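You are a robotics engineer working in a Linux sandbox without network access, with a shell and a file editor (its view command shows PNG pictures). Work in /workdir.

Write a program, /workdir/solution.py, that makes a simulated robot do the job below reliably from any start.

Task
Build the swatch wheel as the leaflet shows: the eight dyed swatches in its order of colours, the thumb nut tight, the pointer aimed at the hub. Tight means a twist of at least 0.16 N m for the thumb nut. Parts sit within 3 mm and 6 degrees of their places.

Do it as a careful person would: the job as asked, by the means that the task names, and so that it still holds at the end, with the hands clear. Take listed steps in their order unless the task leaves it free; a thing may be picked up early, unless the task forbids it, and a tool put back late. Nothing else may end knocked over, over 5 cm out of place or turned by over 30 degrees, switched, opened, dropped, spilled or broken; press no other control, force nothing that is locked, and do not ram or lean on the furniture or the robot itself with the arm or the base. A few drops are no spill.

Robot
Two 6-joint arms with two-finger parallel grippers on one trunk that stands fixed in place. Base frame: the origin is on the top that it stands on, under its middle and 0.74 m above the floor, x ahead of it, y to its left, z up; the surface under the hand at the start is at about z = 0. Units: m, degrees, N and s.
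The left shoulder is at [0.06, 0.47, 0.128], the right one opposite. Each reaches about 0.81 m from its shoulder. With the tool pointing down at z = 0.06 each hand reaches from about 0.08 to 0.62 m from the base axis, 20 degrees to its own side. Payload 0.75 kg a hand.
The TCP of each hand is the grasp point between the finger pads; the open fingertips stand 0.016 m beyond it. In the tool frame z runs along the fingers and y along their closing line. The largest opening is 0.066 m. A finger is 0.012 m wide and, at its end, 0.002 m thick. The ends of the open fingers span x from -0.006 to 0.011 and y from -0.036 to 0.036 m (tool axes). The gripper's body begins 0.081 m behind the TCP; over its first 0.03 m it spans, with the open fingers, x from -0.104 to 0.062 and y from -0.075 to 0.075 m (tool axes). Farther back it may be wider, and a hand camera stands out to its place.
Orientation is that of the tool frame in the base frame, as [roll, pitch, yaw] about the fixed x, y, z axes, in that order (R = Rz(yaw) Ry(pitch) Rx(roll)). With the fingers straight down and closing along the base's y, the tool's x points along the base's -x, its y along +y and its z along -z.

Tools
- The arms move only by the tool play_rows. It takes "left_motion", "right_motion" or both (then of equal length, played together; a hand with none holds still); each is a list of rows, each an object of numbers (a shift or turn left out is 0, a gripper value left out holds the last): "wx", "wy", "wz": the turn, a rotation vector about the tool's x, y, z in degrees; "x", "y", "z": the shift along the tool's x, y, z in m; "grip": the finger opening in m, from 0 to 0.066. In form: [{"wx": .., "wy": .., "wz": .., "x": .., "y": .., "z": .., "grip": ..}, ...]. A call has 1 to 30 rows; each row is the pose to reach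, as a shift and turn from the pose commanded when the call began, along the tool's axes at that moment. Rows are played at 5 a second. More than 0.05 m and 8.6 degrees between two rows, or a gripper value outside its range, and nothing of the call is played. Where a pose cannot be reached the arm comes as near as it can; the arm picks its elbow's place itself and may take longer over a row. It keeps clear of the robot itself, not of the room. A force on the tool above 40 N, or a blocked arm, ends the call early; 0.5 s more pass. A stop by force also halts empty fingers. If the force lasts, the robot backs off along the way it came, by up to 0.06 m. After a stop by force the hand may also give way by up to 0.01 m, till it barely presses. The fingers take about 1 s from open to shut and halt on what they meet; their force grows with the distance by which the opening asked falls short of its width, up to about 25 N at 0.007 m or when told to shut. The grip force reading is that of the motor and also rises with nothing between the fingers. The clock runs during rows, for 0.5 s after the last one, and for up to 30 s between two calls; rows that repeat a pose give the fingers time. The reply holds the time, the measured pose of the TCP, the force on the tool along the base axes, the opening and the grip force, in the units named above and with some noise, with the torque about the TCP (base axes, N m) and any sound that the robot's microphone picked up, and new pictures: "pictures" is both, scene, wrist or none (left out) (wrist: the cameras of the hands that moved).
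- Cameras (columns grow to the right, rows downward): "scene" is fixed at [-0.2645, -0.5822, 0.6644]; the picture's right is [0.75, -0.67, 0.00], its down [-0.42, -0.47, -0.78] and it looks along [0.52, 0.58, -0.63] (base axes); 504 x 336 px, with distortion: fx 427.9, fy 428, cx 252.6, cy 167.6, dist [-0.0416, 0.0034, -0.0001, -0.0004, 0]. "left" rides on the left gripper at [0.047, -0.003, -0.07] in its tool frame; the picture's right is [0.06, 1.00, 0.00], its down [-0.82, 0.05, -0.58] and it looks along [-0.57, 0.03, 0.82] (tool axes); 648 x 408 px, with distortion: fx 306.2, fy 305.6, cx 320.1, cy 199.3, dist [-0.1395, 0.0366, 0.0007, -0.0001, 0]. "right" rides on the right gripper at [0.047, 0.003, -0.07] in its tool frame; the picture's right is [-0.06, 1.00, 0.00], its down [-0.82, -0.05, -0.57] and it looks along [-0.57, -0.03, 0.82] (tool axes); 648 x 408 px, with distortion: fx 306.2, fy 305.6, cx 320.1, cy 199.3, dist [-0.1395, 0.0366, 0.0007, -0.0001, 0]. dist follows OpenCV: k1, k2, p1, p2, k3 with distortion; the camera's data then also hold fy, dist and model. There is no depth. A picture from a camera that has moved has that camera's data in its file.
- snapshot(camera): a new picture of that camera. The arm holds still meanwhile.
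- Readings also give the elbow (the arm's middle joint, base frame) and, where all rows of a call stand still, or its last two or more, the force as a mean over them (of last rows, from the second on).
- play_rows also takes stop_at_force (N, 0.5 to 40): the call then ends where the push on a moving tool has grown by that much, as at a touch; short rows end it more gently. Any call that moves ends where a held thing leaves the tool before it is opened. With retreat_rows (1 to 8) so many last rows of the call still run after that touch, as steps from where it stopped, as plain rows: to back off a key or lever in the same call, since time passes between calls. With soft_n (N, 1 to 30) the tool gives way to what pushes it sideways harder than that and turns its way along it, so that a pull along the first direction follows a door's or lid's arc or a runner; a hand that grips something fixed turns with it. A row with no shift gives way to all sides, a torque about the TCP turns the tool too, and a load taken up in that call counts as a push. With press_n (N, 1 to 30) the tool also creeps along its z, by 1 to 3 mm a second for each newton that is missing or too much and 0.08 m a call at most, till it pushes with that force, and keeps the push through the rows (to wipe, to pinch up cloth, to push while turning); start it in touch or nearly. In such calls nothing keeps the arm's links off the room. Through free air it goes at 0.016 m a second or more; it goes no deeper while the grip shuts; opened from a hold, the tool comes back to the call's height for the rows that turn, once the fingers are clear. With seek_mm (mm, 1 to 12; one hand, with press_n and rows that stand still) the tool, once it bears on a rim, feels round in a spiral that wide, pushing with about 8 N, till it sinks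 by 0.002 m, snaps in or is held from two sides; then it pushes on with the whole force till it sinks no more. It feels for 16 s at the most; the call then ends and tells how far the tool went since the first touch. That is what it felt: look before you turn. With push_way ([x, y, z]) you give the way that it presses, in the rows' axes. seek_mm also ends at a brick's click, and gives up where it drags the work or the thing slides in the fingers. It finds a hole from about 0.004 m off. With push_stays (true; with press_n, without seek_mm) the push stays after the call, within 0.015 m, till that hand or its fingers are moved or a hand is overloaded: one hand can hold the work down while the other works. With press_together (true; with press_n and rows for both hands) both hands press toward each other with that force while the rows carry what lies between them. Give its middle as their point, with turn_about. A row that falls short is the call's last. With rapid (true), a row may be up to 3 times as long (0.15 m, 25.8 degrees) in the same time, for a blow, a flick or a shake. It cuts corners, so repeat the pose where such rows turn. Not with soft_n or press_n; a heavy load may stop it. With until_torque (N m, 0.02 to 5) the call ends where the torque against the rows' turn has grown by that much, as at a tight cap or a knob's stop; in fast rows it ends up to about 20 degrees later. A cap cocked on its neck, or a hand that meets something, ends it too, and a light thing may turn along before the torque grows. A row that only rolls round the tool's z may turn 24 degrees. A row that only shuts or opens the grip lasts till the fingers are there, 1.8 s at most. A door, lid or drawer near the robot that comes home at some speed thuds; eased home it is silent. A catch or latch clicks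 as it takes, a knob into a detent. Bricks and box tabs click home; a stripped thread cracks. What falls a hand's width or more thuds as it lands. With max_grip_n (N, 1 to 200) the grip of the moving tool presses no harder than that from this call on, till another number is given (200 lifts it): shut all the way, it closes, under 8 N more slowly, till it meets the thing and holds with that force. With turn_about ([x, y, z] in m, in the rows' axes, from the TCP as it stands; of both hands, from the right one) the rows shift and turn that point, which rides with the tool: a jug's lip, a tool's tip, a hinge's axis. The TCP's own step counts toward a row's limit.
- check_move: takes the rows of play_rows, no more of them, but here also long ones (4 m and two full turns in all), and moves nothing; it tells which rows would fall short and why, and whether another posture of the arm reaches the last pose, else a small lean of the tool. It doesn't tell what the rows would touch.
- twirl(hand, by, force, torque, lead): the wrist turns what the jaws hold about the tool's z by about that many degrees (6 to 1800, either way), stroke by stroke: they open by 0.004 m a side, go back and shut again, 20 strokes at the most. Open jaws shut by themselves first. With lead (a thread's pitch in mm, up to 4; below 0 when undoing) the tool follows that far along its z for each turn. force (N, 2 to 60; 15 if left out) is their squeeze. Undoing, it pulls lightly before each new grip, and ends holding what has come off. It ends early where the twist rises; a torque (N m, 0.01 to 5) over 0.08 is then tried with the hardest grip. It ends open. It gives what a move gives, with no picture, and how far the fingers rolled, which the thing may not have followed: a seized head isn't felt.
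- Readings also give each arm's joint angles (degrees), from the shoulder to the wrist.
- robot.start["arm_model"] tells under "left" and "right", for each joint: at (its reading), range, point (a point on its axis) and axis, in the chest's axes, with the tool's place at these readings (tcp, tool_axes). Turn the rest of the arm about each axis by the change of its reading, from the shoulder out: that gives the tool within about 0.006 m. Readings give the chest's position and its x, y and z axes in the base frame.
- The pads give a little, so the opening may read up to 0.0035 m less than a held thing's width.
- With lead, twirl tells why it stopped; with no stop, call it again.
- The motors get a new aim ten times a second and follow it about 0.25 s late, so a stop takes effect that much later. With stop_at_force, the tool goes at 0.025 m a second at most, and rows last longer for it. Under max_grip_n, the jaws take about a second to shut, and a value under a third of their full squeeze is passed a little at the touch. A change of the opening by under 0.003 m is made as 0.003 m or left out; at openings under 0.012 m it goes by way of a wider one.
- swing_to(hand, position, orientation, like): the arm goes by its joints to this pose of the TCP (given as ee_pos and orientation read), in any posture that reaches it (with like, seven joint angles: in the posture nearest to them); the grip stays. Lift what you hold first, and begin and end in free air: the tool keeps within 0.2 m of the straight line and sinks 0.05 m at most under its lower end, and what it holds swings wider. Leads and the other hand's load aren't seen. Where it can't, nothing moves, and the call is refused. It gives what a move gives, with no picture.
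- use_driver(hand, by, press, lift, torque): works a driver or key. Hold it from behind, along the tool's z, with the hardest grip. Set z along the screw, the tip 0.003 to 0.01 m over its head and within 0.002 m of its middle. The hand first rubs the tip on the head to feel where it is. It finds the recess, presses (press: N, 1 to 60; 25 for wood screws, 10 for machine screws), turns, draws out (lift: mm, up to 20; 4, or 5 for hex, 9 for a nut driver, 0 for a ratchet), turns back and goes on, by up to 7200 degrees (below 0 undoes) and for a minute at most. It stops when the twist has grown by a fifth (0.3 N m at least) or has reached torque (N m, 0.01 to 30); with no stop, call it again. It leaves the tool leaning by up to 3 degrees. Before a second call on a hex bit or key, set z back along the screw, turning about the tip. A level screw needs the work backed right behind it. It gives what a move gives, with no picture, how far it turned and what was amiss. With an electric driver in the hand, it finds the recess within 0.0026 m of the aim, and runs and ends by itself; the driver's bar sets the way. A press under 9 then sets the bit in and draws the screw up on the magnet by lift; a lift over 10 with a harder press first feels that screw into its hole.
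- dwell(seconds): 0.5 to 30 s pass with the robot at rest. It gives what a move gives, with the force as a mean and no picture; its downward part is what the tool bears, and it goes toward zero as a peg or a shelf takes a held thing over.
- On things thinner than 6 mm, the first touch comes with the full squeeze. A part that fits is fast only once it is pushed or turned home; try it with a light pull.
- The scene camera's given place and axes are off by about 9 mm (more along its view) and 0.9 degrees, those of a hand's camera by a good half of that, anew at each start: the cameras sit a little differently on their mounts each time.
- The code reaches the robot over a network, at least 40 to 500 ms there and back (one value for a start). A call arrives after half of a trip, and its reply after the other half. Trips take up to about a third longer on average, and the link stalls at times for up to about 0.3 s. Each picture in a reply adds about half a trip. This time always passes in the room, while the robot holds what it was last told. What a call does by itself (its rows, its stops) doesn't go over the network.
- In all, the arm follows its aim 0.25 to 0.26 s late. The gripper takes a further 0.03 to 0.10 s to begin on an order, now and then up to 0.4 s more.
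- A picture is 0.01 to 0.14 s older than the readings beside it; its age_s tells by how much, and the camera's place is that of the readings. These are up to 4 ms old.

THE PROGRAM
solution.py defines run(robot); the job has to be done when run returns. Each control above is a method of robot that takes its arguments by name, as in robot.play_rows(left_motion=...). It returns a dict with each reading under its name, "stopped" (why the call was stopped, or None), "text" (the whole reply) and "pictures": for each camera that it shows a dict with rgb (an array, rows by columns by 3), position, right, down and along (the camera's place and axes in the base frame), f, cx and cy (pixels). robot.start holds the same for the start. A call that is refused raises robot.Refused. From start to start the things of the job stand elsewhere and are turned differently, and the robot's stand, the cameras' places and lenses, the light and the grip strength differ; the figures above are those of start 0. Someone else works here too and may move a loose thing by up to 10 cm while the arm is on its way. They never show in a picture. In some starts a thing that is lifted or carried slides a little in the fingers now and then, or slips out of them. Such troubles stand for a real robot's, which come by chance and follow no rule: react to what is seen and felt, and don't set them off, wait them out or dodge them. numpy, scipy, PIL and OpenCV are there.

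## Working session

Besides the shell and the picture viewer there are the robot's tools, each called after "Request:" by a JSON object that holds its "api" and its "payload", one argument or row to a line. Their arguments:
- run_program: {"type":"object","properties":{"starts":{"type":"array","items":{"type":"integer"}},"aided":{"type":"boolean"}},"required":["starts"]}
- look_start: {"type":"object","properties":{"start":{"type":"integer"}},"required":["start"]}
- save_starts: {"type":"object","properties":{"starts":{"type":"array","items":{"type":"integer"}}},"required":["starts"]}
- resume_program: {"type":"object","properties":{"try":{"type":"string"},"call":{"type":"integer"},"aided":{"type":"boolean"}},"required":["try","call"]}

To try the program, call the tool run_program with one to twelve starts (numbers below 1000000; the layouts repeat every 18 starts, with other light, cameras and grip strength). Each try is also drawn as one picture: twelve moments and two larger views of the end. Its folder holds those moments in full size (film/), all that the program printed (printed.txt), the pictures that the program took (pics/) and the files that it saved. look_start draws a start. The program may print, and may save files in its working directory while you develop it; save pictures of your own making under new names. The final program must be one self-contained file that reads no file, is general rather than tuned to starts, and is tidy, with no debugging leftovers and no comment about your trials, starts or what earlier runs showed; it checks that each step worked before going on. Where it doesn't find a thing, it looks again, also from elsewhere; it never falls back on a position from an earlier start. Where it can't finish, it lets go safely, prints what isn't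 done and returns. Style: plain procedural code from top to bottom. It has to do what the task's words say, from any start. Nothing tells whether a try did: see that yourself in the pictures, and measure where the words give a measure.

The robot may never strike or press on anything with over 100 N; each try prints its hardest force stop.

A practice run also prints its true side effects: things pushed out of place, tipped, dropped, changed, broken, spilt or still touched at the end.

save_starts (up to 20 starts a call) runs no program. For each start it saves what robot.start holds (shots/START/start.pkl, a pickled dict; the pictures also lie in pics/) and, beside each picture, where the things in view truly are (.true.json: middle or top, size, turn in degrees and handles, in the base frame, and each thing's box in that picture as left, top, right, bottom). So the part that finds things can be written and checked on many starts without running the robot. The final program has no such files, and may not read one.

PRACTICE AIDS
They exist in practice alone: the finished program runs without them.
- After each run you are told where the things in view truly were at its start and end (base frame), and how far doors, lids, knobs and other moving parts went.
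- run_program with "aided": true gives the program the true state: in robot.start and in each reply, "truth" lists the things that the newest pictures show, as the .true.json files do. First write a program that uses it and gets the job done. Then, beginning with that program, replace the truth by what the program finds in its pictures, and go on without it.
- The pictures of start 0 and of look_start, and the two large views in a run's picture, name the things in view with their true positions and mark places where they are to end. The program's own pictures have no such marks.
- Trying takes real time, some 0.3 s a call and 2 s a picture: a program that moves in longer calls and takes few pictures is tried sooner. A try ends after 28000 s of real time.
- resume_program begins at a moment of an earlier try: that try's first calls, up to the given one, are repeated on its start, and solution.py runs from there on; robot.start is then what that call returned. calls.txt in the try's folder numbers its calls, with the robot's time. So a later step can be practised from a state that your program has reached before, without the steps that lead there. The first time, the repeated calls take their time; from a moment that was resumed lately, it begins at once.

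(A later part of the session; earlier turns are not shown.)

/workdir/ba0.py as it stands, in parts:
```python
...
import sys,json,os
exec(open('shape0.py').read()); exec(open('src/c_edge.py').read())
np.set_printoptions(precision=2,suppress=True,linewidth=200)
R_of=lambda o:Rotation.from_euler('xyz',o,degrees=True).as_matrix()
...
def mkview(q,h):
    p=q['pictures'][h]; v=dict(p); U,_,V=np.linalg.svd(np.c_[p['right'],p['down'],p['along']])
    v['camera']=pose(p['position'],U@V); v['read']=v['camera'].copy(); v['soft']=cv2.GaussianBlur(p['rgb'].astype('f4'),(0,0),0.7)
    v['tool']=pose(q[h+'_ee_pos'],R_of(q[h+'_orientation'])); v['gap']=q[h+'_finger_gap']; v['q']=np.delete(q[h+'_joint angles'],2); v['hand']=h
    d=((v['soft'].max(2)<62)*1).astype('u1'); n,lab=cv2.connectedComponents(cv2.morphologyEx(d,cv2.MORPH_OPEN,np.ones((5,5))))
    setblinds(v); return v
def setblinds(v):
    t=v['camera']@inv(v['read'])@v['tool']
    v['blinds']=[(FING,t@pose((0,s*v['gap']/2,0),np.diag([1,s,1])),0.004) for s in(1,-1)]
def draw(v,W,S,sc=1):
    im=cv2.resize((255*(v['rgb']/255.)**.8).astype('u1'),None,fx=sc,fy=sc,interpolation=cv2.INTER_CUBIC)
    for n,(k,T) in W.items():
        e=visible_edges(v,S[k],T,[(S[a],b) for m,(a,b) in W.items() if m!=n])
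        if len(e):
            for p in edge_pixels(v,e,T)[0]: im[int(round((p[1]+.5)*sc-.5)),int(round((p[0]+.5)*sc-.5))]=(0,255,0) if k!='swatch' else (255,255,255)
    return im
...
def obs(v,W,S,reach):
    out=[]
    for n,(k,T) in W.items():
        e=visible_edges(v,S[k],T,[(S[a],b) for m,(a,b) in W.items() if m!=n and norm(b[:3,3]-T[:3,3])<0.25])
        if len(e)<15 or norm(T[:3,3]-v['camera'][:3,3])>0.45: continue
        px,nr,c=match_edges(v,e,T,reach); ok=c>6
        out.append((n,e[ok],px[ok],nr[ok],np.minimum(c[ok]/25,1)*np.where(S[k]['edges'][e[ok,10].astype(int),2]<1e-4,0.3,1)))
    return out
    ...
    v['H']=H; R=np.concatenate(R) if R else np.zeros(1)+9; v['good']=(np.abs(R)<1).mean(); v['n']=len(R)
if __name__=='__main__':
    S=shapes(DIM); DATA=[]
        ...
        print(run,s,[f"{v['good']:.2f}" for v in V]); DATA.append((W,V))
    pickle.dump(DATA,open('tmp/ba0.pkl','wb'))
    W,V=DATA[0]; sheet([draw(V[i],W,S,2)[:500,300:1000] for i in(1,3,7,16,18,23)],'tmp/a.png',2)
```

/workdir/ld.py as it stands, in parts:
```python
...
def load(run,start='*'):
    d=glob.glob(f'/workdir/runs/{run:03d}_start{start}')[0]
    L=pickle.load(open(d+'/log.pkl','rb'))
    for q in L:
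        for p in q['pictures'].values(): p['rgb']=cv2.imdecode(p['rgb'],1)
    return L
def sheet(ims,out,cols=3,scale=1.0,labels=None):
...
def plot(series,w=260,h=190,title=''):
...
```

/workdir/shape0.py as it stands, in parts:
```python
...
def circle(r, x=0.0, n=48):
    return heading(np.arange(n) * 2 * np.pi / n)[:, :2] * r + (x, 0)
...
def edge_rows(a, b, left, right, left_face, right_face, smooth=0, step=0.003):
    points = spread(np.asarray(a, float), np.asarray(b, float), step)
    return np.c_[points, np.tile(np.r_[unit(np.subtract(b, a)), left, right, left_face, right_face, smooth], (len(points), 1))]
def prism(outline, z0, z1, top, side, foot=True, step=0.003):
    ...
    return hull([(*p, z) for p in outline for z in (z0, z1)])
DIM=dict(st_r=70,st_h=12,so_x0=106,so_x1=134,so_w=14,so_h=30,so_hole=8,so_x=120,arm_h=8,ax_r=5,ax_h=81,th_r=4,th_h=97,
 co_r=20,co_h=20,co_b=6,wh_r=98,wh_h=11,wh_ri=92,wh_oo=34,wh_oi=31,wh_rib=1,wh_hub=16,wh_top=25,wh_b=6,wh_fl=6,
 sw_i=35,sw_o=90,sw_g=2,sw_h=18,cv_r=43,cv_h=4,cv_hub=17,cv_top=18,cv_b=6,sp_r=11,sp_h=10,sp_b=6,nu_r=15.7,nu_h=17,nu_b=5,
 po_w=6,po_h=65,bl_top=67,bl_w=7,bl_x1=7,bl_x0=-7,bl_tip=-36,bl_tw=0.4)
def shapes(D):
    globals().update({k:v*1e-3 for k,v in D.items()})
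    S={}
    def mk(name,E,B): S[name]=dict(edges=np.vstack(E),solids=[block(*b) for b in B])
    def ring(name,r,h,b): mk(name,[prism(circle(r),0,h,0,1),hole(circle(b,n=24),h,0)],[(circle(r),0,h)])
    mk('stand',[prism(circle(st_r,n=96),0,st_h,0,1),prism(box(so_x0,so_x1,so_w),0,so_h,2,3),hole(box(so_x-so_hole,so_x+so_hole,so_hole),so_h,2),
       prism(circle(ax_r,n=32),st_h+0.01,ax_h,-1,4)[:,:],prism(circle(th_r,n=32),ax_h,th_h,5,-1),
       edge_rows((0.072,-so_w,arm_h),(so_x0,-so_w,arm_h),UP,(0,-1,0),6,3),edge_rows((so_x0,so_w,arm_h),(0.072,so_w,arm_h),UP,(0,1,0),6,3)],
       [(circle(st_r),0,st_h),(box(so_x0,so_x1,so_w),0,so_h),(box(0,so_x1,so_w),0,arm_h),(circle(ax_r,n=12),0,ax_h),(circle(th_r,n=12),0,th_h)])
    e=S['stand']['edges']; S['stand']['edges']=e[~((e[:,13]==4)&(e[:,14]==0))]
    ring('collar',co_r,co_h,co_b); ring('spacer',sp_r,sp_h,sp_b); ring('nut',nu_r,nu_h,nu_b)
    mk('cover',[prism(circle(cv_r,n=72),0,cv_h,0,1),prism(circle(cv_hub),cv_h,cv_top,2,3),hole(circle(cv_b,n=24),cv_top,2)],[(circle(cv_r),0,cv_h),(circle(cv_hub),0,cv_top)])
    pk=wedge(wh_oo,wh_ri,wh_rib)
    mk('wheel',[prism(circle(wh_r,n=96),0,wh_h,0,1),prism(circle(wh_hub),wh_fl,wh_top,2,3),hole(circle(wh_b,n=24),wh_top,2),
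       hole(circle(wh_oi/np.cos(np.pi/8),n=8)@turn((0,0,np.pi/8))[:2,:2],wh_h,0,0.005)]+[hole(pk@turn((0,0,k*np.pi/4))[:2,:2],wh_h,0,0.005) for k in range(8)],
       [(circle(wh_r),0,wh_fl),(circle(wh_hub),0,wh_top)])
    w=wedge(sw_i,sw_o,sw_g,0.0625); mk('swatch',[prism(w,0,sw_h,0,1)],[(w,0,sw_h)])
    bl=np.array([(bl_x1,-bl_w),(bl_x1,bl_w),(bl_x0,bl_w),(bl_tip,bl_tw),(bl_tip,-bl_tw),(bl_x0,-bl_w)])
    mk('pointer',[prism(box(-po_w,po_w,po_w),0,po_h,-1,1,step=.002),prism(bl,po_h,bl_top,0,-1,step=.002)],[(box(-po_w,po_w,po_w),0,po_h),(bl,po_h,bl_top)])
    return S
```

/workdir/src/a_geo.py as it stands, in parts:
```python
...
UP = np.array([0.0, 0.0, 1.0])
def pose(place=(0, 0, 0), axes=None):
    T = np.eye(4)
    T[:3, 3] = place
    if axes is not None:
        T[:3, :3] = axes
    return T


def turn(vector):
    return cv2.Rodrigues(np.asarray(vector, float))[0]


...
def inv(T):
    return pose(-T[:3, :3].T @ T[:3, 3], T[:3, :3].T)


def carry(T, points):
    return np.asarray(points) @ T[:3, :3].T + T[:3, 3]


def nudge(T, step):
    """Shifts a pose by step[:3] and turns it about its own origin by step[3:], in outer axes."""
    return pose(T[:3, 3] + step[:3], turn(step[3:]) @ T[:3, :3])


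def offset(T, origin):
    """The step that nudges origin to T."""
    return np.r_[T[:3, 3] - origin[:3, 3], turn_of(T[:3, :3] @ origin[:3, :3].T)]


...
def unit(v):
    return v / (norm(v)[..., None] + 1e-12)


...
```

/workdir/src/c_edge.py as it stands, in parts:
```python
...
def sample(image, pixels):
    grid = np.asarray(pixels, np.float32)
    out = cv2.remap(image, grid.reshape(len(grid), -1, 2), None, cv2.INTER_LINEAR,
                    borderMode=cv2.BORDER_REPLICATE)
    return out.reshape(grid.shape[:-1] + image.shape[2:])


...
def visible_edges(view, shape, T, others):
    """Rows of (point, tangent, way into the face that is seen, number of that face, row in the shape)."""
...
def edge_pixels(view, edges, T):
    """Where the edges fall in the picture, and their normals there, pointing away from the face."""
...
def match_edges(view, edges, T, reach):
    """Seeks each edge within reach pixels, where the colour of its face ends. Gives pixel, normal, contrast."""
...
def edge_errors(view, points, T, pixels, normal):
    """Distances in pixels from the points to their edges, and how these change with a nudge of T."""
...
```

View /workdir/tmp/a.png

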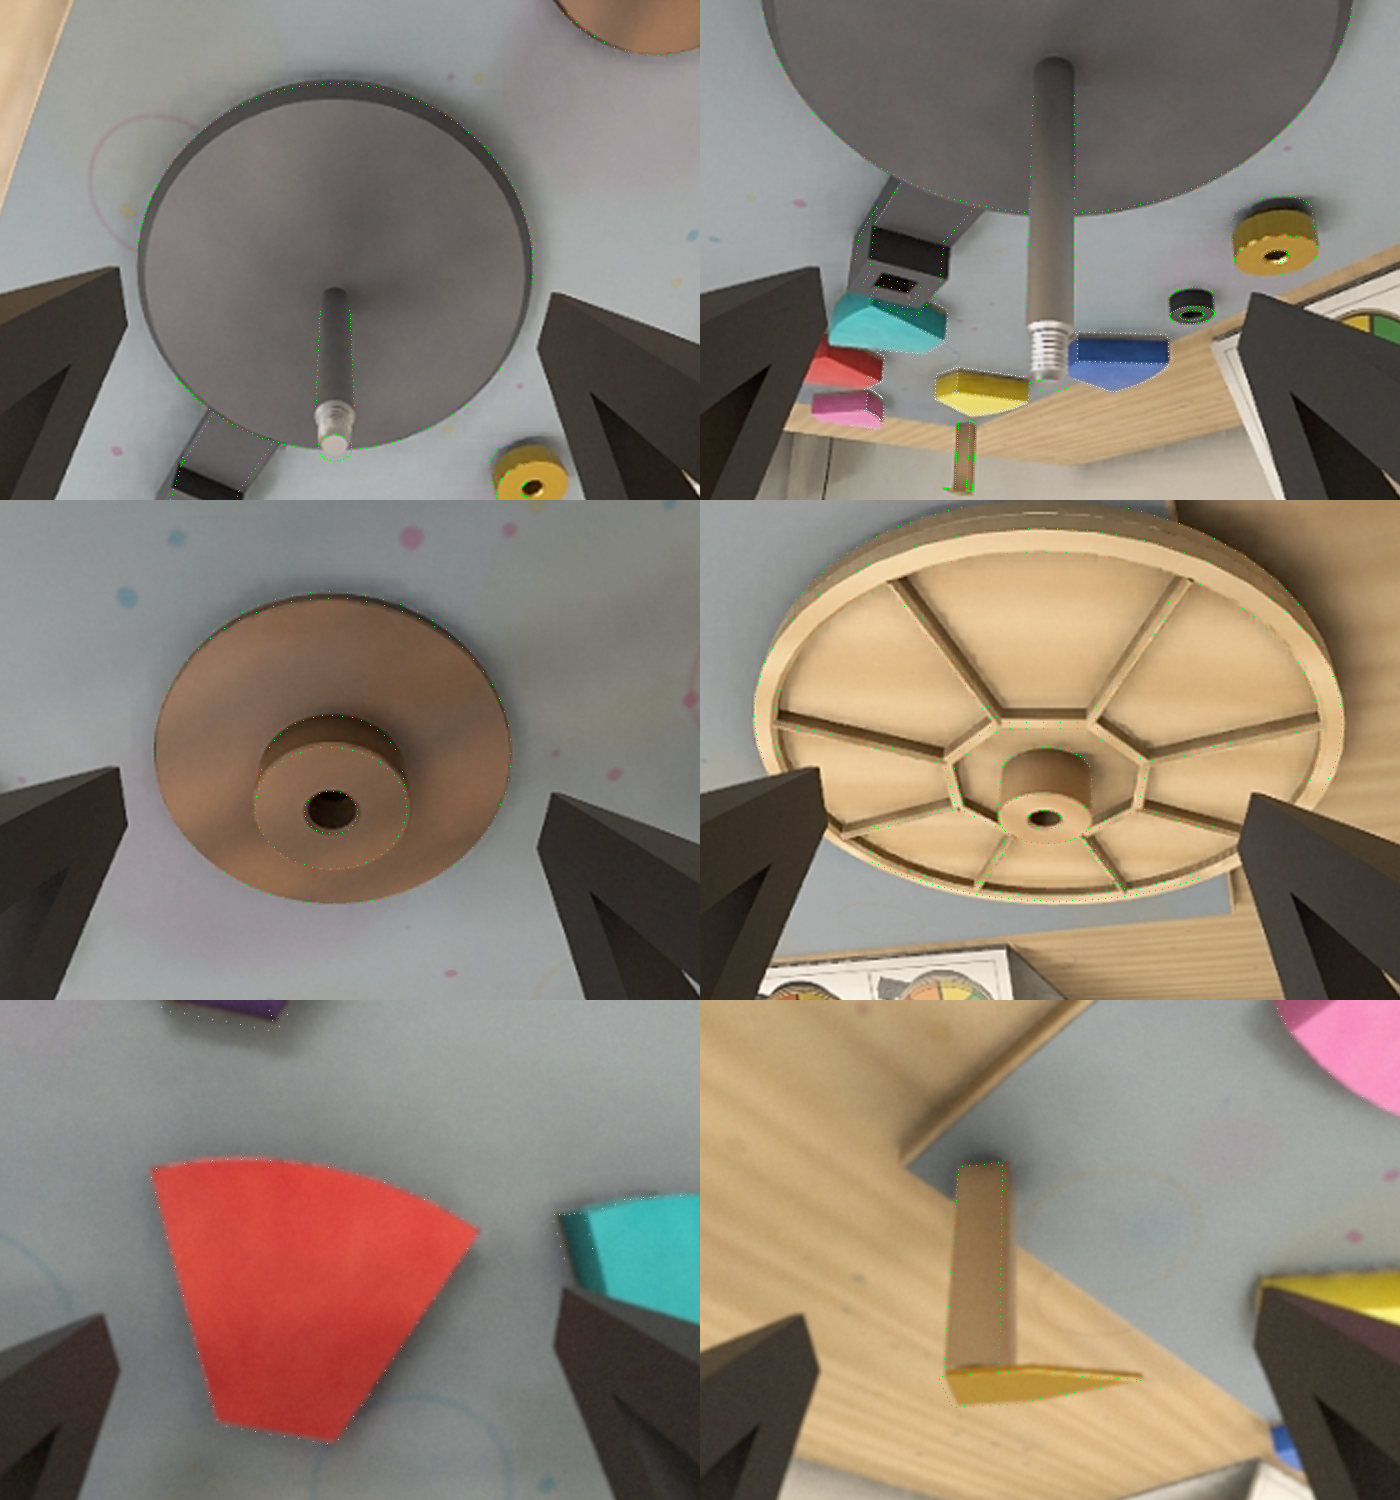

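```bash
cd /workdir; python3 - <<'E'
s=open('shape0.py').read()
s=s.replace("st_r=70,st_h=12,","st_r=70,st_h1=11,st_rt=67,st_h=14,")
s=s.replace("[prism(circle(st_r,n=96),0,st_h,0,1),","[prism(circle(st_r,n=96),0,st_h1,7,1),prism(circle(st_rt,n=96),0,st_h,0,-1),")
s=s.replace("[(circle(st_r),0,st_h),(box","[(circle(st_r),0,st_h1),(circle(st_rt),0,st_h),(box")
open('shape0.py','w').write(s)
E
cat > ba1.py <<'E'
exec(open('ba0.py').read().split("if __name__")[0])
DATA=pickle.load(open('tmp/ba0.pkl','rb')); keys=list(DIM); D=dict(DIM)
W0=[{n:T.copy() for n,(k,T) in W.items()} for W,V in DATA]
for outer,reach in enumerate((5,4,3,2.5,2)):
    S=shapes(D); dP={k:[] for k in S}
    for key in keys:
        S2=shapes({**D,key:D[key]+1e-5})
        for k in S: dP[k].append((S2[k]['edges'][:,:3]-S[k]['edges'][:,:3])/1e-5 if len(S2[k]['edges'])==len(S[k]['edges']) else 0*S[k]['edges'][:,:3])
    dP={k:np.array(v) for k,v in dP.items()}
    idx={}; n=len(keys)
    for a,(W,V) in enumerate(DATA):
        for m in W: idx[a,m]=n; n+=6
        for i,v in enumerate(V):
            idx[a,i]=n; n+=6; v['soft']=cv2.GaussianBlur(v['rgb'].astype('f4'),(0,0),0.7); v['ob']=obs(v,W,S,reach); del v['soft']
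    dD=np.zeros(len(keys))
    for it in range(3):
        H=np.zeros((n,n)); g=np.zeros(n); RR={}
        K=np.arange(len(keys)); sd=np.array([0.1 if k in('st_r','wh_r','cv_r','co_r','so_x1','th_h','sw_h','co_h','wh_top') else 2 for k in keys])
        H[K,K]+=1/sd**2; g[K]+=(np.array([D[k]-DIM[k] for k in keys])+dD)/sd**2
        for a,(W,V) in enumerate(DATA):
            for m in W:
                I=idx[a,m]+np.arange(6); p=1/np.array([3e-4,3e-4,1e-4,5e-4,5e-4,.005])**2/0.2; H[I,I]+=p; g[I]+=p*offset(W[m][1],W0[a][m])
            for i,v in enumerate(V):
                I=idx[a,i]+np.arange(6); p=1/np.array([.01]*3+[.06]*3)**2; H[I,I]+=p; g[I]+=p*offset(v['camera'],v['read']); R=[np.zeros(1)+9]
                for m,e,px,nr,w in v['ob']:
                    k,T=W[m]; d=dP[k][:,e[:,10].astype(int)]; P=e[:,:3]+np.tensordot(dD,d,1)
                    r,J=edge_errors(v,P,T,px,nr); Jc=-np.c_[J[:,:3],np.cross(carry(T,P)-v['camera'][:3,3],J[:,:3])]
                    Js=((d@T[:3,:3].T)*J[None,:,:3]).sum(2).T; JJ=np.c_[Js,J,Jc]; II=np.r_[K,idx[a,m]+np.arange(6),I]
                    w=w/(1+(r/(reach/5))**2); H[np.ix_(II,II)]+=JJ.T@(JJ*w[:,None]); g[II]+=JJ.T@(r*w); RR.setdefault(k,[]).append(r); R.append(r)
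                v['H']=H[np.ix_(I,I)].copy(); v['good']=(np.abs(np.concatenate(R))<1).mean()
        x=-np.linalg.solve(H,g); dD+=x[K]
        for a,(W,V) in enumerate(DATA):
            for m in W: W[m]=(W[m][0],nudge(W[m][1],x[idx[a,m]:][:6]))
            for i,v in enumerate(V): v['camera']=nudge(v['camera'],x[idx[a,i]:][:6]); setblinds(v)
    D={k:D[k]+d for k,d in zip(keys,dD)}
    print(reach,{k:round(float(np.median(np.abs(np.concatenate(r)))),2) for k,r in RR.items()})
print({k:round(float(v),2) for k,v in D.items()})
for W,V in DATA:
    for v in V: del v['ob']
pickle.dump((D,DATA),open('tmp/ba1.pkl','wb'))
E
time python3 ba1.py
```

```text
5 {'stand': 0.34, 'collar': 0.26, 'swatch': 0.21, 'cover': 0.29, 'spacer': 0.28, 'nut': 0.29, 'wheel': 0.54, 'pointer': 0.3}
4 {'stand': 0.22, 'collar': 0.25, 'swatch': 0.2, 'cover': 0.25, 'spacer': 0.25, 'nut': 0.29, 'wheel': 0.48, 'pointer': 0.26}
3 {'stand': 0.18, 'collar': 0.23, 'swatch': 0.19, 'cover': 0.23, 'spacer': 0.23, 'nut': 0.28, 'wheel': 0.43, 'pointer': 0.25}
2.5 {'stand': 0.16, 'collar': 0.23, 'swatch': 0.18, 'cover': 0.23, 'spacer': 0.24, 'nut': 0.27, 'wheel': 0.41, 'pointer': 0.23}
2 {'stand': 0.15, 'collar': 0.21, 'swatch': 0.18, 'cover': 0.22, 'spacer': 0.24, 'nut': 0.27, 'wheel': 0.4, 'pointer': 0.22}
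{'st_r': 69.99, 'st_h1': 11.74, 'st_rt': 66.06, 'st_h': 15.9, 'so_x0': 102.28, 'so_x1': 133.9, 'so_w': 15.89, 'so_h': 25.52, 'so_hole': 8.39, 'so_x': 118.12, 'arm_h': 11.53, 'ax_r': 4.96, 'ax_h': 80.99, 'th_r': 2.97, 'th_h': 96.81, 'co_r': 19.99, 'co_h': 19.66, 'co_b': 5.24, 'wh_r': 97.91, 'wh_h': 11.65, 'wh_ri': 90.99, 'wh_oo': 34.88, 'wh_oi': 31.18, 'wh_rib': 0.99, 'wh_hub': 15.81, 'wh_top': 24.97, 'wh_b': 5.54, 'wh_fl': 6.85, 'sw_i': 35.86, 'sw_o': 89.67, 'sw_g': 2.31, 'sw_h': 17.11, 'cv_r': 42.89, 'cv_h': 4.65, 'cv_hub': 17.7, 'cv_top': 17.2, 'cv_b': 5.42, 'sp_r': 10.95, 'sp_h': 9.11, 'sp_b': 5.34, 'nu_r': 15.66, 'nu_h': 16.31, 'nu_b': 4.44, 'po_w': 6.99, 'po_h': 65.0, 'bl_top': 66.48, 'bl_w': 7.05, 'bl_x1': 6.85, 'bl_x0': -11.74, 'bl_tip': -35.14, 'bl_tw': 0.38}
real	0m42.251s
user	0m50.484s
sys	0m0.507s
```

```bash
cd /workdir
cat > kin0.py <<'E'
exec(open('ba0.py').read().split("if __name__")[0])
D,DATA=pickle.load(open('tmp/ba1.pkl','rb'))
def chain(h,q):
    sg=1 if h=='right' else -1; q=np.radians(q)
    p0=np.array([0.06,-0.47*sg,0.128]); R1=turn((0,0,sg*q[0])); y=R1[:,1]
    pe=p0+R1@turn((0,q[1],0))@[0.06,0,0.3]; F=R1@turn((0,q[1]+q[2],0)); pw=pe+0.3*F[:,2]
    F4=F@turn((0,0,sg*q[3])); F5=F4@turn((0,q[4],0)); F6=F5@turn((0,0,sg*q[5]))
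    return np.array([p0,p0,pe,pw,pw,pw]),np.array([UP*sg,y,y,F[:,2]*sg,F4[:,1],F5[:,2]*sg]),pose(pw+0.2*F6[:,2],F6)
def feats(v,prev):
    P,A,T=chain(v['hand'],v['q']); c=v['read'][:3,3]; R=v['tool'][:3,:3]; t=v['tool'][:3,3]
    J=np.c_[np.cross(A,c-P),A].T
    M=np.r_[np.c_[R,np.zeros((3,3))],np.c_[np.zeros((3,3)),R]]
    g=np.array([0,0,-1.]); coms=[(P[0]+P[2])/2,(P[2]+P[3])/2,P[3]+0.1*R[:,2]]; ms=[0.8,0.8,0.9]
    tau=np.array([sum(m*A[j]@np.cross(c_-P[j],g) for k,(m,c_) in enumerate(zip(ms,coms)) if k>=[0,0,1,1,2,2][j]) for j in range(6)])*9.81
    qq=np.radians(v['q'])
    B=np.r_[np.c_[np.eye(3),np.cross(np.eye(3),c-P[0]).T],np.c_[np.zeros((3,3)),np.eye(3)]]
    return dict(off=J*.03,mount=M*([.005]*3+[.01]*3),grav=J*tau*.02,dir=J*np.sign(v['q']-prev)*.005,gain=J*qq*.02,sin=np.c_[J*np.sin(qq),J*np.cos(qq)]*.01,sin2=np.c_[J*np.sin(2*qq),J*np.cos(2*qq)]*.01,base=B*([.005]*3+[.01]*3),
       length=np.r_[np.c_[unit(P[2]-P[1]),unit(P[3]-P[2])],np.zeros((3,2))]*.003)
if __name__=='__main__':
  for a,(W,V) in enumerate(DATA[1:]):
    for h in('left','right'):
        U=[v for v in V if v['hand']==h]; F=[feats(v,u['q']) for v,u in zip(U[1:],U)]; U=U[1:]
        Y=np.array([offset(v['camera'],v['read']) for v in U]); print(a,h,'mean',Y.mean(0)*([1e3]*3+[57.3]*3),'sd',Y.std(0)*([1e3]*3+[57.3]*3))
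        for use in(['off','mount'],['off','mount','grav'],['off','mount','grav','dir'],['off','mount','grav','gain'],['off','mount','grav','sin'],['off','mount','grav','base','length'],list(F[0])):
            X=np.array([np.hstack([f[k] for k in use]) for f in F])
            Ls=np.array([np.linalg.cholesky(np.linalg.inv(np.linalg.inv(v['H'])*0.5+np.diag([3e-4]*3+[.002]*3)**2)).T for v in U])
            LX=Ls@X; LY=(Ls@Y[...,None])[...,0]; E=[]
            for i in list(range(len(U)))+[-1]:
                m=np.arange(len(U))!=i; A=LX[m].reshape(-1,X.shape[2]); x=np.linalg.solve(A.T@A+np.eye(A.shape[1]),A.T@LY[m].ravel())
                if i>=0:
                    e=Y[i]-X[i]@x; e[:3]+=np.cross(e[3:],U[i]['read'][:3,2]*0.15); E.append(e)
            print('   ',use[2:],np.median(np.abs(E),0)*1.48*([1e3]*3+[57.3]*3))
            if use[-1]=='dir': print('       off',x[:6]*.03*57.3,'mount',x[6:12]*([5]*3+[.57]*3),'grav',x[12:18]*.02*57.3,'dir',x[18:]*.005*57.3)
E
python3 kin0.py
```

```text
0 left mean [ 0.41 -0.29 -1.02  0.73 -0.33 -1.3 ] sd [2.23 3.04 1.92 0.48 0.51 0.14]
    [] [0.49 0.79 0.94 0.26 0.33 0.1 ]
    ['grav'] [0.54 0.61 0.78 0.38 0.24 0.1 ]
    ['grav', 'dir'] [0.84 0.57 1.11 0.38 0.28 0.12]
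       off [ 0.36  0.31 -2.25 -0.91 -0.17 -0.84] mount [-2.33  1.51 -0.72  0.15  0.42 -0.01] grav [ 0.   -0.02  0.66 -0.54 -0.93  0.01] dir [ 0.    0.04  0.07 -0.03  0.07 -0.04]
    ['grav', 'gain'] [0.38 0.56 0.62 0.26 0.27 0.11]
    ['grav', 'sin'] [0.54 0.42 0.67 0.32 0.26 0.14]
    ['grav', 'base', 'length'] [0.4  0.51 0.89 0.19 0.14 0.13]
    ['grav', 'dir', 'gain', 'sin', 'sin2', 'base', 'length'] [0.82 0.67 0.73 0.27 0.14 0.14]
0 right mean [-1.19  1.12 -7.34  1.22  0.18  1.01] sd [1.06 2.21 1.76 0.73 0.52 0.32]
    [] [0.57 0.42 1.28 0.17 0.17 0.16]
    ['grav'] [0.47 0.33 0.79 0.12 0.2  0.17]
    ['grav', 'dir'] [0.96 0.78 0.79 0.12 0.22 0.15]
       off [-0.06 -0.65  1.98  0.99 -1.55 -1.01] mount [-1.26  0.67  5.52 -0.42 -0.01 -0.12] grav [ 0.    0.02 -0.25 -0.29 -0.53 -0.  ] dir [ 0.07  0.   -0.07 -0.1  -0.02  0.05]
    ['grav', 'gain'] [0.58 0.67 0.88 0.14 0.2  0.19]
    ['grav', 'sin'] [0.54 0.7  0.8  0.2  0.24 0.18]
    ['grav', 'base', 'length'] [0.55 0.27 0.71 0.13 0.13 0.09]
    ['grav', 'dir', 'gain', 'sin', 'sin2', 'base', 'length'] [0.62 0.59 0.53 0.22 0.17 0.18]
1 left mean [-0.24 -1.72  1.   -0.4  -0.81  1.14] sd [6.27 5.12 3.92 0.86 1.08 0.36]
    [] [1.31 1.23 1.1  0.62 0.46 0.18]
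    ['grav'] [1.06 1.5  1.34 0.58 0.43 0.21]
    ['grav', 'dir'] [1.38 0.99 1.47 0.65 0.41 0.23]
       off [ 0.5  -0.67  0.93 -0.42 -1.31  1.46] mount [ 3.92  6.05 -2.04  0.14 -0.8  -0.17] grav [ 0.    0.07 -0.14  0.06 -0.58  0.09] dir [0.08 0.06 0.16 0.04 0.07 0.04]
    ['grav', 'gain'] [1.45 0.75 1.68 0.68 0.46 0.3 ]
    ['grav', 'sin'] [1.25 0.87 1.51 0.69 0.45 0.34]
    ['grav', 'base', 'length'] [0.91 0.99 1.48 0.5  0.45 0.24]
    ['grav', 'dir', 'gain', 'sin', 'sin2', 'base', 'length'] [1.36 1.36 2.13 0.74 0.31 0.42]
1 right mean [ 0.05 -0.97  1.16 -1.64 -0.93  2.74] sd [4.41 5.25 3.59 0.79 0.85 0.38]
    [] [0.26 0.96 1.07 0.39 0.24 0.08]
    ['grav'] [0.47 0.93 1.59 0.33 0.21 0.12]
    ['grav', 'dir'] [0.81 0.96 1.93 0.37 0.25 0.13]
       off [ 0.33  0.41  2.23 -1.58  0.4  -2.12] mount [ 6.22  4.95 -3.09 -0.32  0.19 -0.25] grav [ 0.   -0.01 -0.6  -0.49  0.4  -0.01] dir [-0.05 -0.14 -0.16  0.05  0.08 -0.1 ]
    ['grav', 'gain'] [0.87 0.77 1.33 0.45 0.18 0.2 ]
    ['grav', 'sin'] [0.67 0.88 1.5  0.35 0.2  0.09]
    ['grav', 'base', 'length'] [0.76 0.88 1.25 0.33 0.26 0.11]
    ['grav', 'dir', 'gain', 'sin', 'sin2', 'base', 'length'] [0.9  1.21 1.9  0.41 0.18 0.2 ]
2 left mean [-0.29 -1.73 -1.48 -1.23  1.13  1.78] sd [8.09 5.16 3.64 0.65 1.09 0.47]
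    [] [1.78 0.91 2.15 0.51 0.44 0.22]
    ['grav'] [1.36 1.32 2.83 0.53 0.46 0.2 ]
    ['grav', 'dir'] [1.49 1.59 3.11 0.36 0.7  0.29]
       off [-0.62 -0.88  1.82  1.69  0.61  0.95] mount [-4.71 -5.91  4.58  0.39 -0.01 -0.  ] grav [ 0.    0.15 -0.61 -0.31 -0.38 -0.01] dir [-0.02 -0.34 -0.07 -0.08 -0.1   0.11]
    ['grav', 'gain'] [1.46 2.03 3.4  0.47 0.53 0.35]
    ['grav', 'sin'] [1.72 2.19 2.94 0.52 0.56 0.24]
    ['grav', 'base', 'length'] [1.77 1.94 2.61 0.65 0.61 0.27]
    ['grav', 'dir', 'gain', 'sin', 'sin2', 'base', 'length'] [2.23 2.31 4.45 0.49 0.83 0.67]
2 right mean [-2.85  4.74 -1.93  0.92 -1.22  3.11] sd [5.87 6.72 2.52 1.12 1.14 0.39]
    [] [1.15 1.42 1.5  0.71 0.47 0.25]
    ['grav'] [1.36 1.64 2.19 0.46 0.51 0.23]
    ['grav', 'dir'] [1.71 1.65 1.77 0.54 0.5  0.48]
       off [ 0.69 -0.02  2.04 -0.3  -2.43 -1.83] mount [-4.19 -2.46 -0.72  0.15  0.34 -0.32] grav [ 0.   -0.06 -0.2   0.05 -0.78 -0.05] dir [-0.19 -0.01 -0.15  0.11  0.08 -0.07]
    ['grav', 'gain'] [1.45 1.79 1.46 0.63 0.42 0.3 ]
    ['grav', 'sin'] [1.34 1.78 1.68 0.68 0.54 0.36]
    ['grav', 'base', 'length'] [1.38 0.89 1.59 0.46 0.4  0.2 ]
    ['grav', 'dir', 'gain', 'sin', 'sin2', 'base', 'length'] [1.62 0.97 1.06 0.75 0.49 0.18]
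```

```bash
cd /workdir; cat > fing2.py <<'E'
exec(open('ba0.py').read().split("if __name__")[0])
FD=dict(xa0=-6,xa1=6,yi0=-0.5,yo0=1.2,xb0=-6,xb1=14,yi1=1,yo1=14,za=16)
def finger(D,s):
    globals().update({k:v*1e-3 for k,v in D.items()})
    tip=np.array([(xa0,yi0,za),(xa1,yi0,za),(xa1,yo0,za),(xa0,yo0,za)])*(1,s,1); base=np.array([(xb0,yi1,-.015),(xb1,yi1,-.015),(xb1,yo1,-.015),(xb0,yo1,-.015)])*(1,s,1)
    if s<0: tip,base=tip[::-1],base[::-1]
    out=[unit(np.cross(tip[(i+1)%4]-tip[i],tip[i]-base[i])) for i in range(4)]
    return dict(edges=np.vstack([edge_rows(tip[i],tip[(i+1)%4],UP,out[i],0,0,1,.001) for i in range(4)]+[edge_rows(base[i],tip[i],out[i-1],out[i],0,0,1,.002) for i in range(4)]),solids=[])
NOM={'left':pose((.0473,-.0028,-.0699),R_of([-35.1,0,86.55])),'right':pose((.0473,.0028,-.0699),R_of([-35.1,0,93.45]))}
G=[]
for s in range(3):
    L=load(5,s)
    for h in('left','right'): G.append([mkview(q,h) for q in L if h in q['pictures'] and q['tag']=='finger' and q[h+'_finger_gap']>.01])
for s in range(3,18):
    q=pickle.load(open(f'shots/{s}/start.pkl','rb'))
    for h in('left','right'): G.append([mkview(q,h)])
def FT(v,s): return pose((0,s*v['gap']/2,0))
M=[]
for V in G:
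    h=V[0]['hand']; v=V[0]; v['blinds']=[]; g=v['soft'].max(2)
    best=[]
    E={s:visible_edges(dict(v,camera=NOM[h]),finger(FD,s),FT(v,s),[]) for s in(1,-1)}
    for d in np.stack(np.meshgrid(*[np.arange(-9,10,1.5)*1e-3]*3),-1).reshape(-1,3):
        v['camera']=nudge(NOM[h],np.r_[d,0,0,0]); sc=0
        for s in E: a,n=edge_pixels(v,E[s][::3],FT(v,s)); x=sample(g,np.stack([a+4*n,a-4*n],1)); sc+=np.clip(x[:,0]-x[:,1],-40,40).sum()
        best.append((sc,tuple(d)))
    M.append(nudge(NOM[h],np.r_[max(best)[1],0,0,0]))
keys=list(FD); D=dict(FD)
for reach in(12,10,8,6,4,3,3,2,2):
    n=len(keys)+6*len(G); H=np.zeros((n,n)); g=np.zeros(n); K=np.arange(len(keys)); H[K,K]=1/25; g[K]=[(D[k]-FD[k])/25 for k in keys]; R=[]
    F={s:finger(D,s) for s in(1,-1)}; dF={s:np.array([(finger({**D,k:D[k]+1e-6},s)['edges'][:,:3]-F[s]['edges'][:,:3])/1e-6 for k in keys]) for s in F}
    for a,V in enumerate(G):
        I=len(keys)+6*a+np.arange(6); p=1/np.array([.004]*3+[.006]*3)**2; H[I,I]+=p; g[I]+=p*offset(M[a],NOM[V[0]['hand']])
        for v in V:
            v['camera']=M[a]; v['blinds']=[]
            for s in F:
                e=visible_edges(v,F[s],FT(v,s),[]); px,nr,c=match_edges(v,e,FT(v,s),reach); r,J=edge_errors(v,e[:,:3],FT(v,s),px,nr)
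                JJ=np.c_[(dF[s][:,e[:,10].astype(int)]*J[None,:,:3]).sum(2).T,-J[:,:3],-np.cross(carry(FT(v,s),e[:,:3])-M[a][:3,3],J[:,:3])]; II=np.r_[K,I]
                w=np.minimum(c/25,1)/(1+(r/(reach/4))**2); H[np.ix_(II,II)]+=JJ.T@(JJ*w[:,None]); g[II]+=JJ.T@(r*w); R.append(r)
    x=-np.linalg.solve(H,g); D={k:D[k]+d for k,d in zip(keys,x)}; M=[nudge(m,x[len(keys)+6*a:][:6]) for a,m in enumerate(M)]
print(np.median(np.abs(np.concatenate(R))),{k:round(float(v),2) for k,v in D.items()})
O=np.array([offset(m,NOM[V[0]['hand']]) for m,V in zip(M,G)])*([1e3]*3+[57.3]*3); print(O[:6],O.mean(0),O.std(0),np.abs(O).max(0))
pickle.dump((D,M[:6],NOM),open('tmp/fing.pkl','wb'))
ims=[]
for a,i in((0,0),(0,3),(3,2),(7,0)):
    v=G[a][i]; v['camera']=M[a]; ims.append(draw(v,{s:(s,FT(v,s)) for s in(1,-1)},{s:finger(D,s) for s in (1,-1)},2)[200:600,240:1040])
sheet(ims,'tmp/a.png',2)
E
time python3 fing2.py
```

```text
0.08937090635230407 {'xa0': -1.05, 'xa1': 8.93, 'yi0': -0.04, 'yo0': 1.62, 'xb0': -12.05, 'xb1': 15.04, 'yi1': 3.02, 'yo1': 15.11, 'za': 15.65}
[[-1.41  1.06  0.11  0.08  0.33 -0.17]
 [-0.91  0.73  7.21 -0.28  0.03  0.07]
 [ 3.75  6.46 -0.63  0.05 -0.77  0.07]
 [ 6.67  5.07 -1.9  -0.25  0.13  0.  ]
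 [-4.68 -6.39  3.99  0.08  0.    0.54]
 [-4.65 -4.23  3.35  0.05  0.32  0.05]] [-0.05 -0.37 -0.05 -0.03 -0.01  0.05] [3.87 3.37 4.68 0.2  0.21 0.23] [10.01  7.04  9.77  0.56  0.77  0.55]
real	0m23.229s
user	0m23.138s
sys	0m0.244s
```

View /workdir/tmp/a.png

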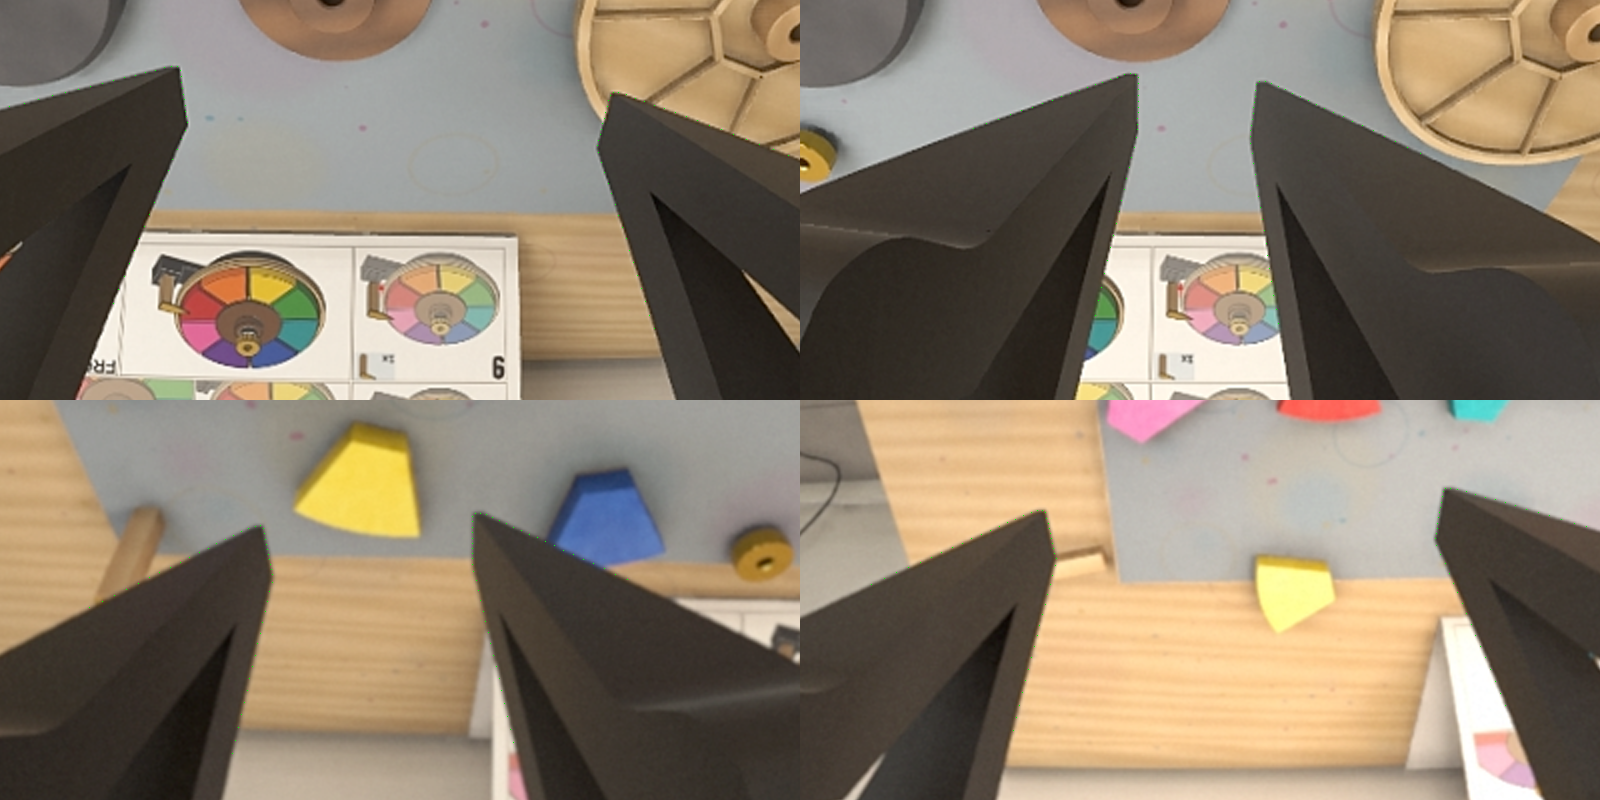

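```bash
cd /workdir
cat > kin1.py <<'E'
exec(open('kin0.py').read().split("if __name__")[0])
FD,M,NOM=pickle.load(open('tmp/fing.pkl','rb'))
ims=[]
for a,(W,V) in enumerate(DATA[1:]):
    for b,h in enumerate(('left','right')):
        U=[v for v in V if v['hand']==h]; X=[];TT=[];SD=[]
        for v,u in zip(U[1:],U):
            t=v['camera']@inv(M[a*2+b]); r=v['read']@inv(NOM[h]); P,A,T=chain(h,v['q']); J=np.c_[np.cross(A,r[:3,3]-P),A].T
            Jc=np.c_[np.cross(A,v['camera'][:3,3]-P),A].T
            sd=np.sqrt(np.diag(np.linalg.inv(Jc.T@v['H']@Jc)))*57.3
            f=feats(v,u['q']); tau=(f['grav']*f['off']).sum(0)/(f['off']**2).sum(0)*1.5
            if v['good']>0.8 and sd.max()<0.25: X.append(np.linalg.solve(J,offset(t,r))*57.3); TT.append((tau,v['q'],np.sign(v['q']-u['q'])))
        X=np.array(X); TT=np.array(TT); print(len(X),X.mean(0),X.std(0),[round(v['good'],2) for v in U if v['good']<.8])
        for j in range(6):
            x=TT[:,0 if j in(1,2,3,4) else 1,j]; up=TT[:,2,j]>0
            ims.append(plot([(x[up],X[up,j]),(x[~up],X[~up,j])],260,170))
sheet(ims,'tmp/a.png',6)
E
python3 kin1.py
```

```text
Traceback (most recent call last):
  File "/workdir/kin1.py", line 1, in <module>
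    exec(open('kin0.py').read().split("if __name__")[0])
    ~~~~^^^^^^^^^^^^^^^^^^^^^^^^^^^^^^^^^^^^^^^^^^^^^^^^
  File "<string>", line 1
    exec(open('ba0.py').read().split("
                                     ^
SyntaxError: unterminated string literal (detected at line 1)
```

View /workdir/tmp/a.png

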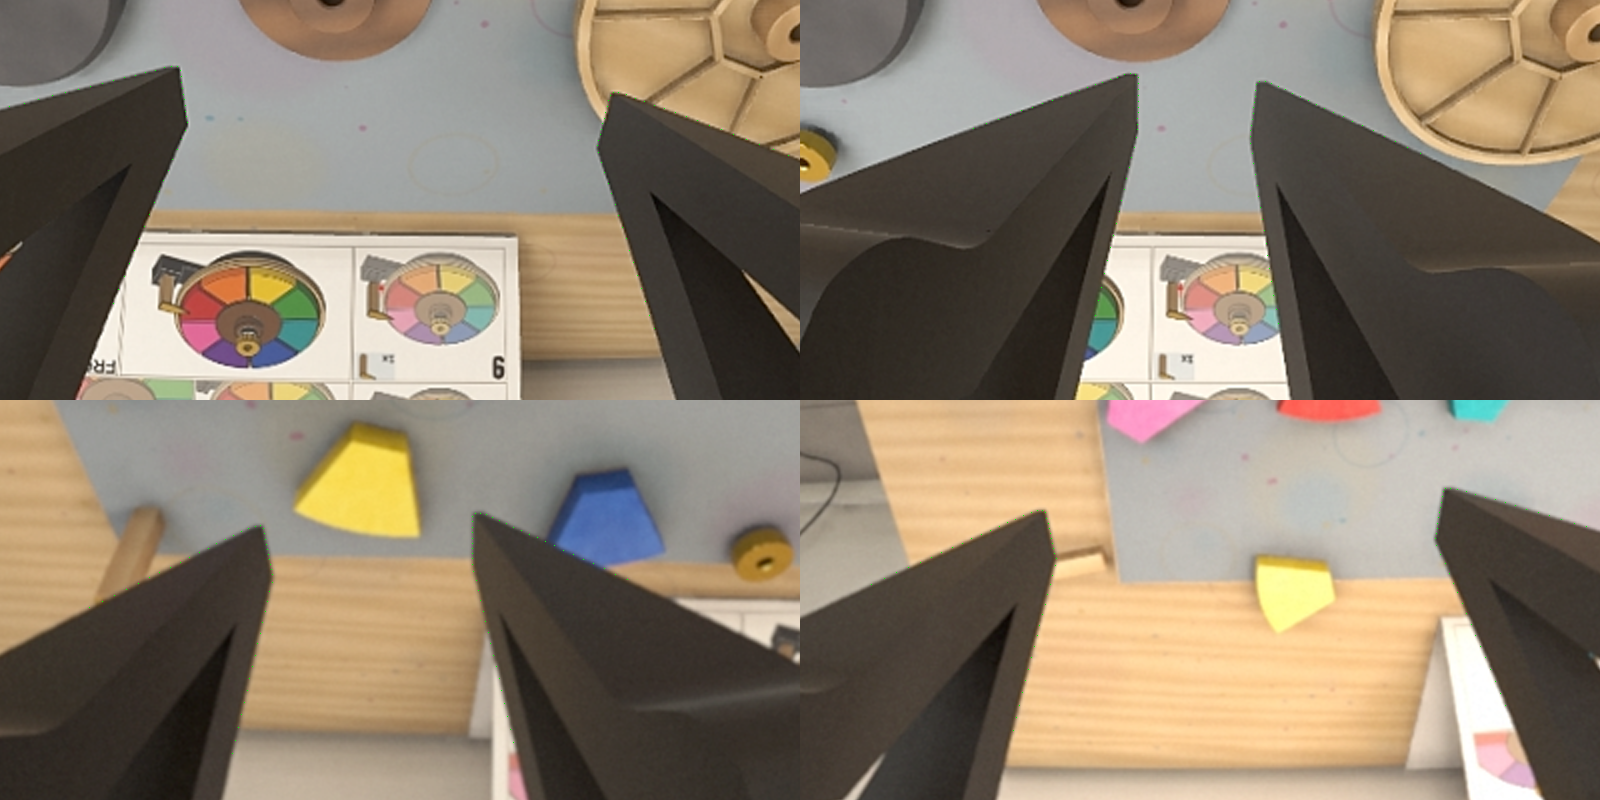

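```bash
cd /workdir; sed -i '1s/.*/exec(open("kin0.py").read().rsplit("if __name__",1)[0])/' kin1.py; python3 kin1.py
```

```text
18 [ 0.33  0.19 -0.   -0.89 -0.05 -1.02] [0.24 0.3  0.3  0.25 0.21 0.3 ] [np.float64(0.77), np.float64(0.72), np.float64(0.69)]
12 [ 0.04 -0.66  1.07  0.88 -1.47 -1.04] [0.13 0.13 0.33 0.15 0.29 0.22] [np.float64(0.73), np.float64(0.73)]
8 [ 0.51 -0.5   0.7  -0.44 -1.68  1.68] [0.19 0.16 0.2  0.16 0.22 0.18] [np.float64(0.58), np.float64(0.77), np.float64(0.65), np.float64(0.77), np.float64(0.74), np.float64(0.76), np.float64(0.77), np.float64(0.72), np.float64(0.8)]
18 [ 0.39  0.59 -0.51 -1.66  0.83 -2.41] [0.05 0.13 0.28 0.1  0.18 0.07] [np.float64(0.72), np.float64(0.67), np.float64(0.66), np.float64(0.64)]
11 [-0.72 -0.22  0.19  1.68 -0.01  1.53] [0.17 0.27 0.26 0.14 0.21 0.2 ] [np.float64(0.61), np.float64(0.61), np.float64(0.68), np.float64(0.72), np.float64(0.76), np.float64(0.71), np.float64(0.56), np.float64(0.75), np.float64(0.77), np.float64(0.59)]
13 [ 1.04 -0.58  0.8  -0.68 -1.81 -1.91] [0.2  0.16 0.28 0.17 0.26 0.24] [np.float64(0.8), np.float64(0.78), np.float64(0.65), np.float64(0.64), np.float64(0.72)]
```

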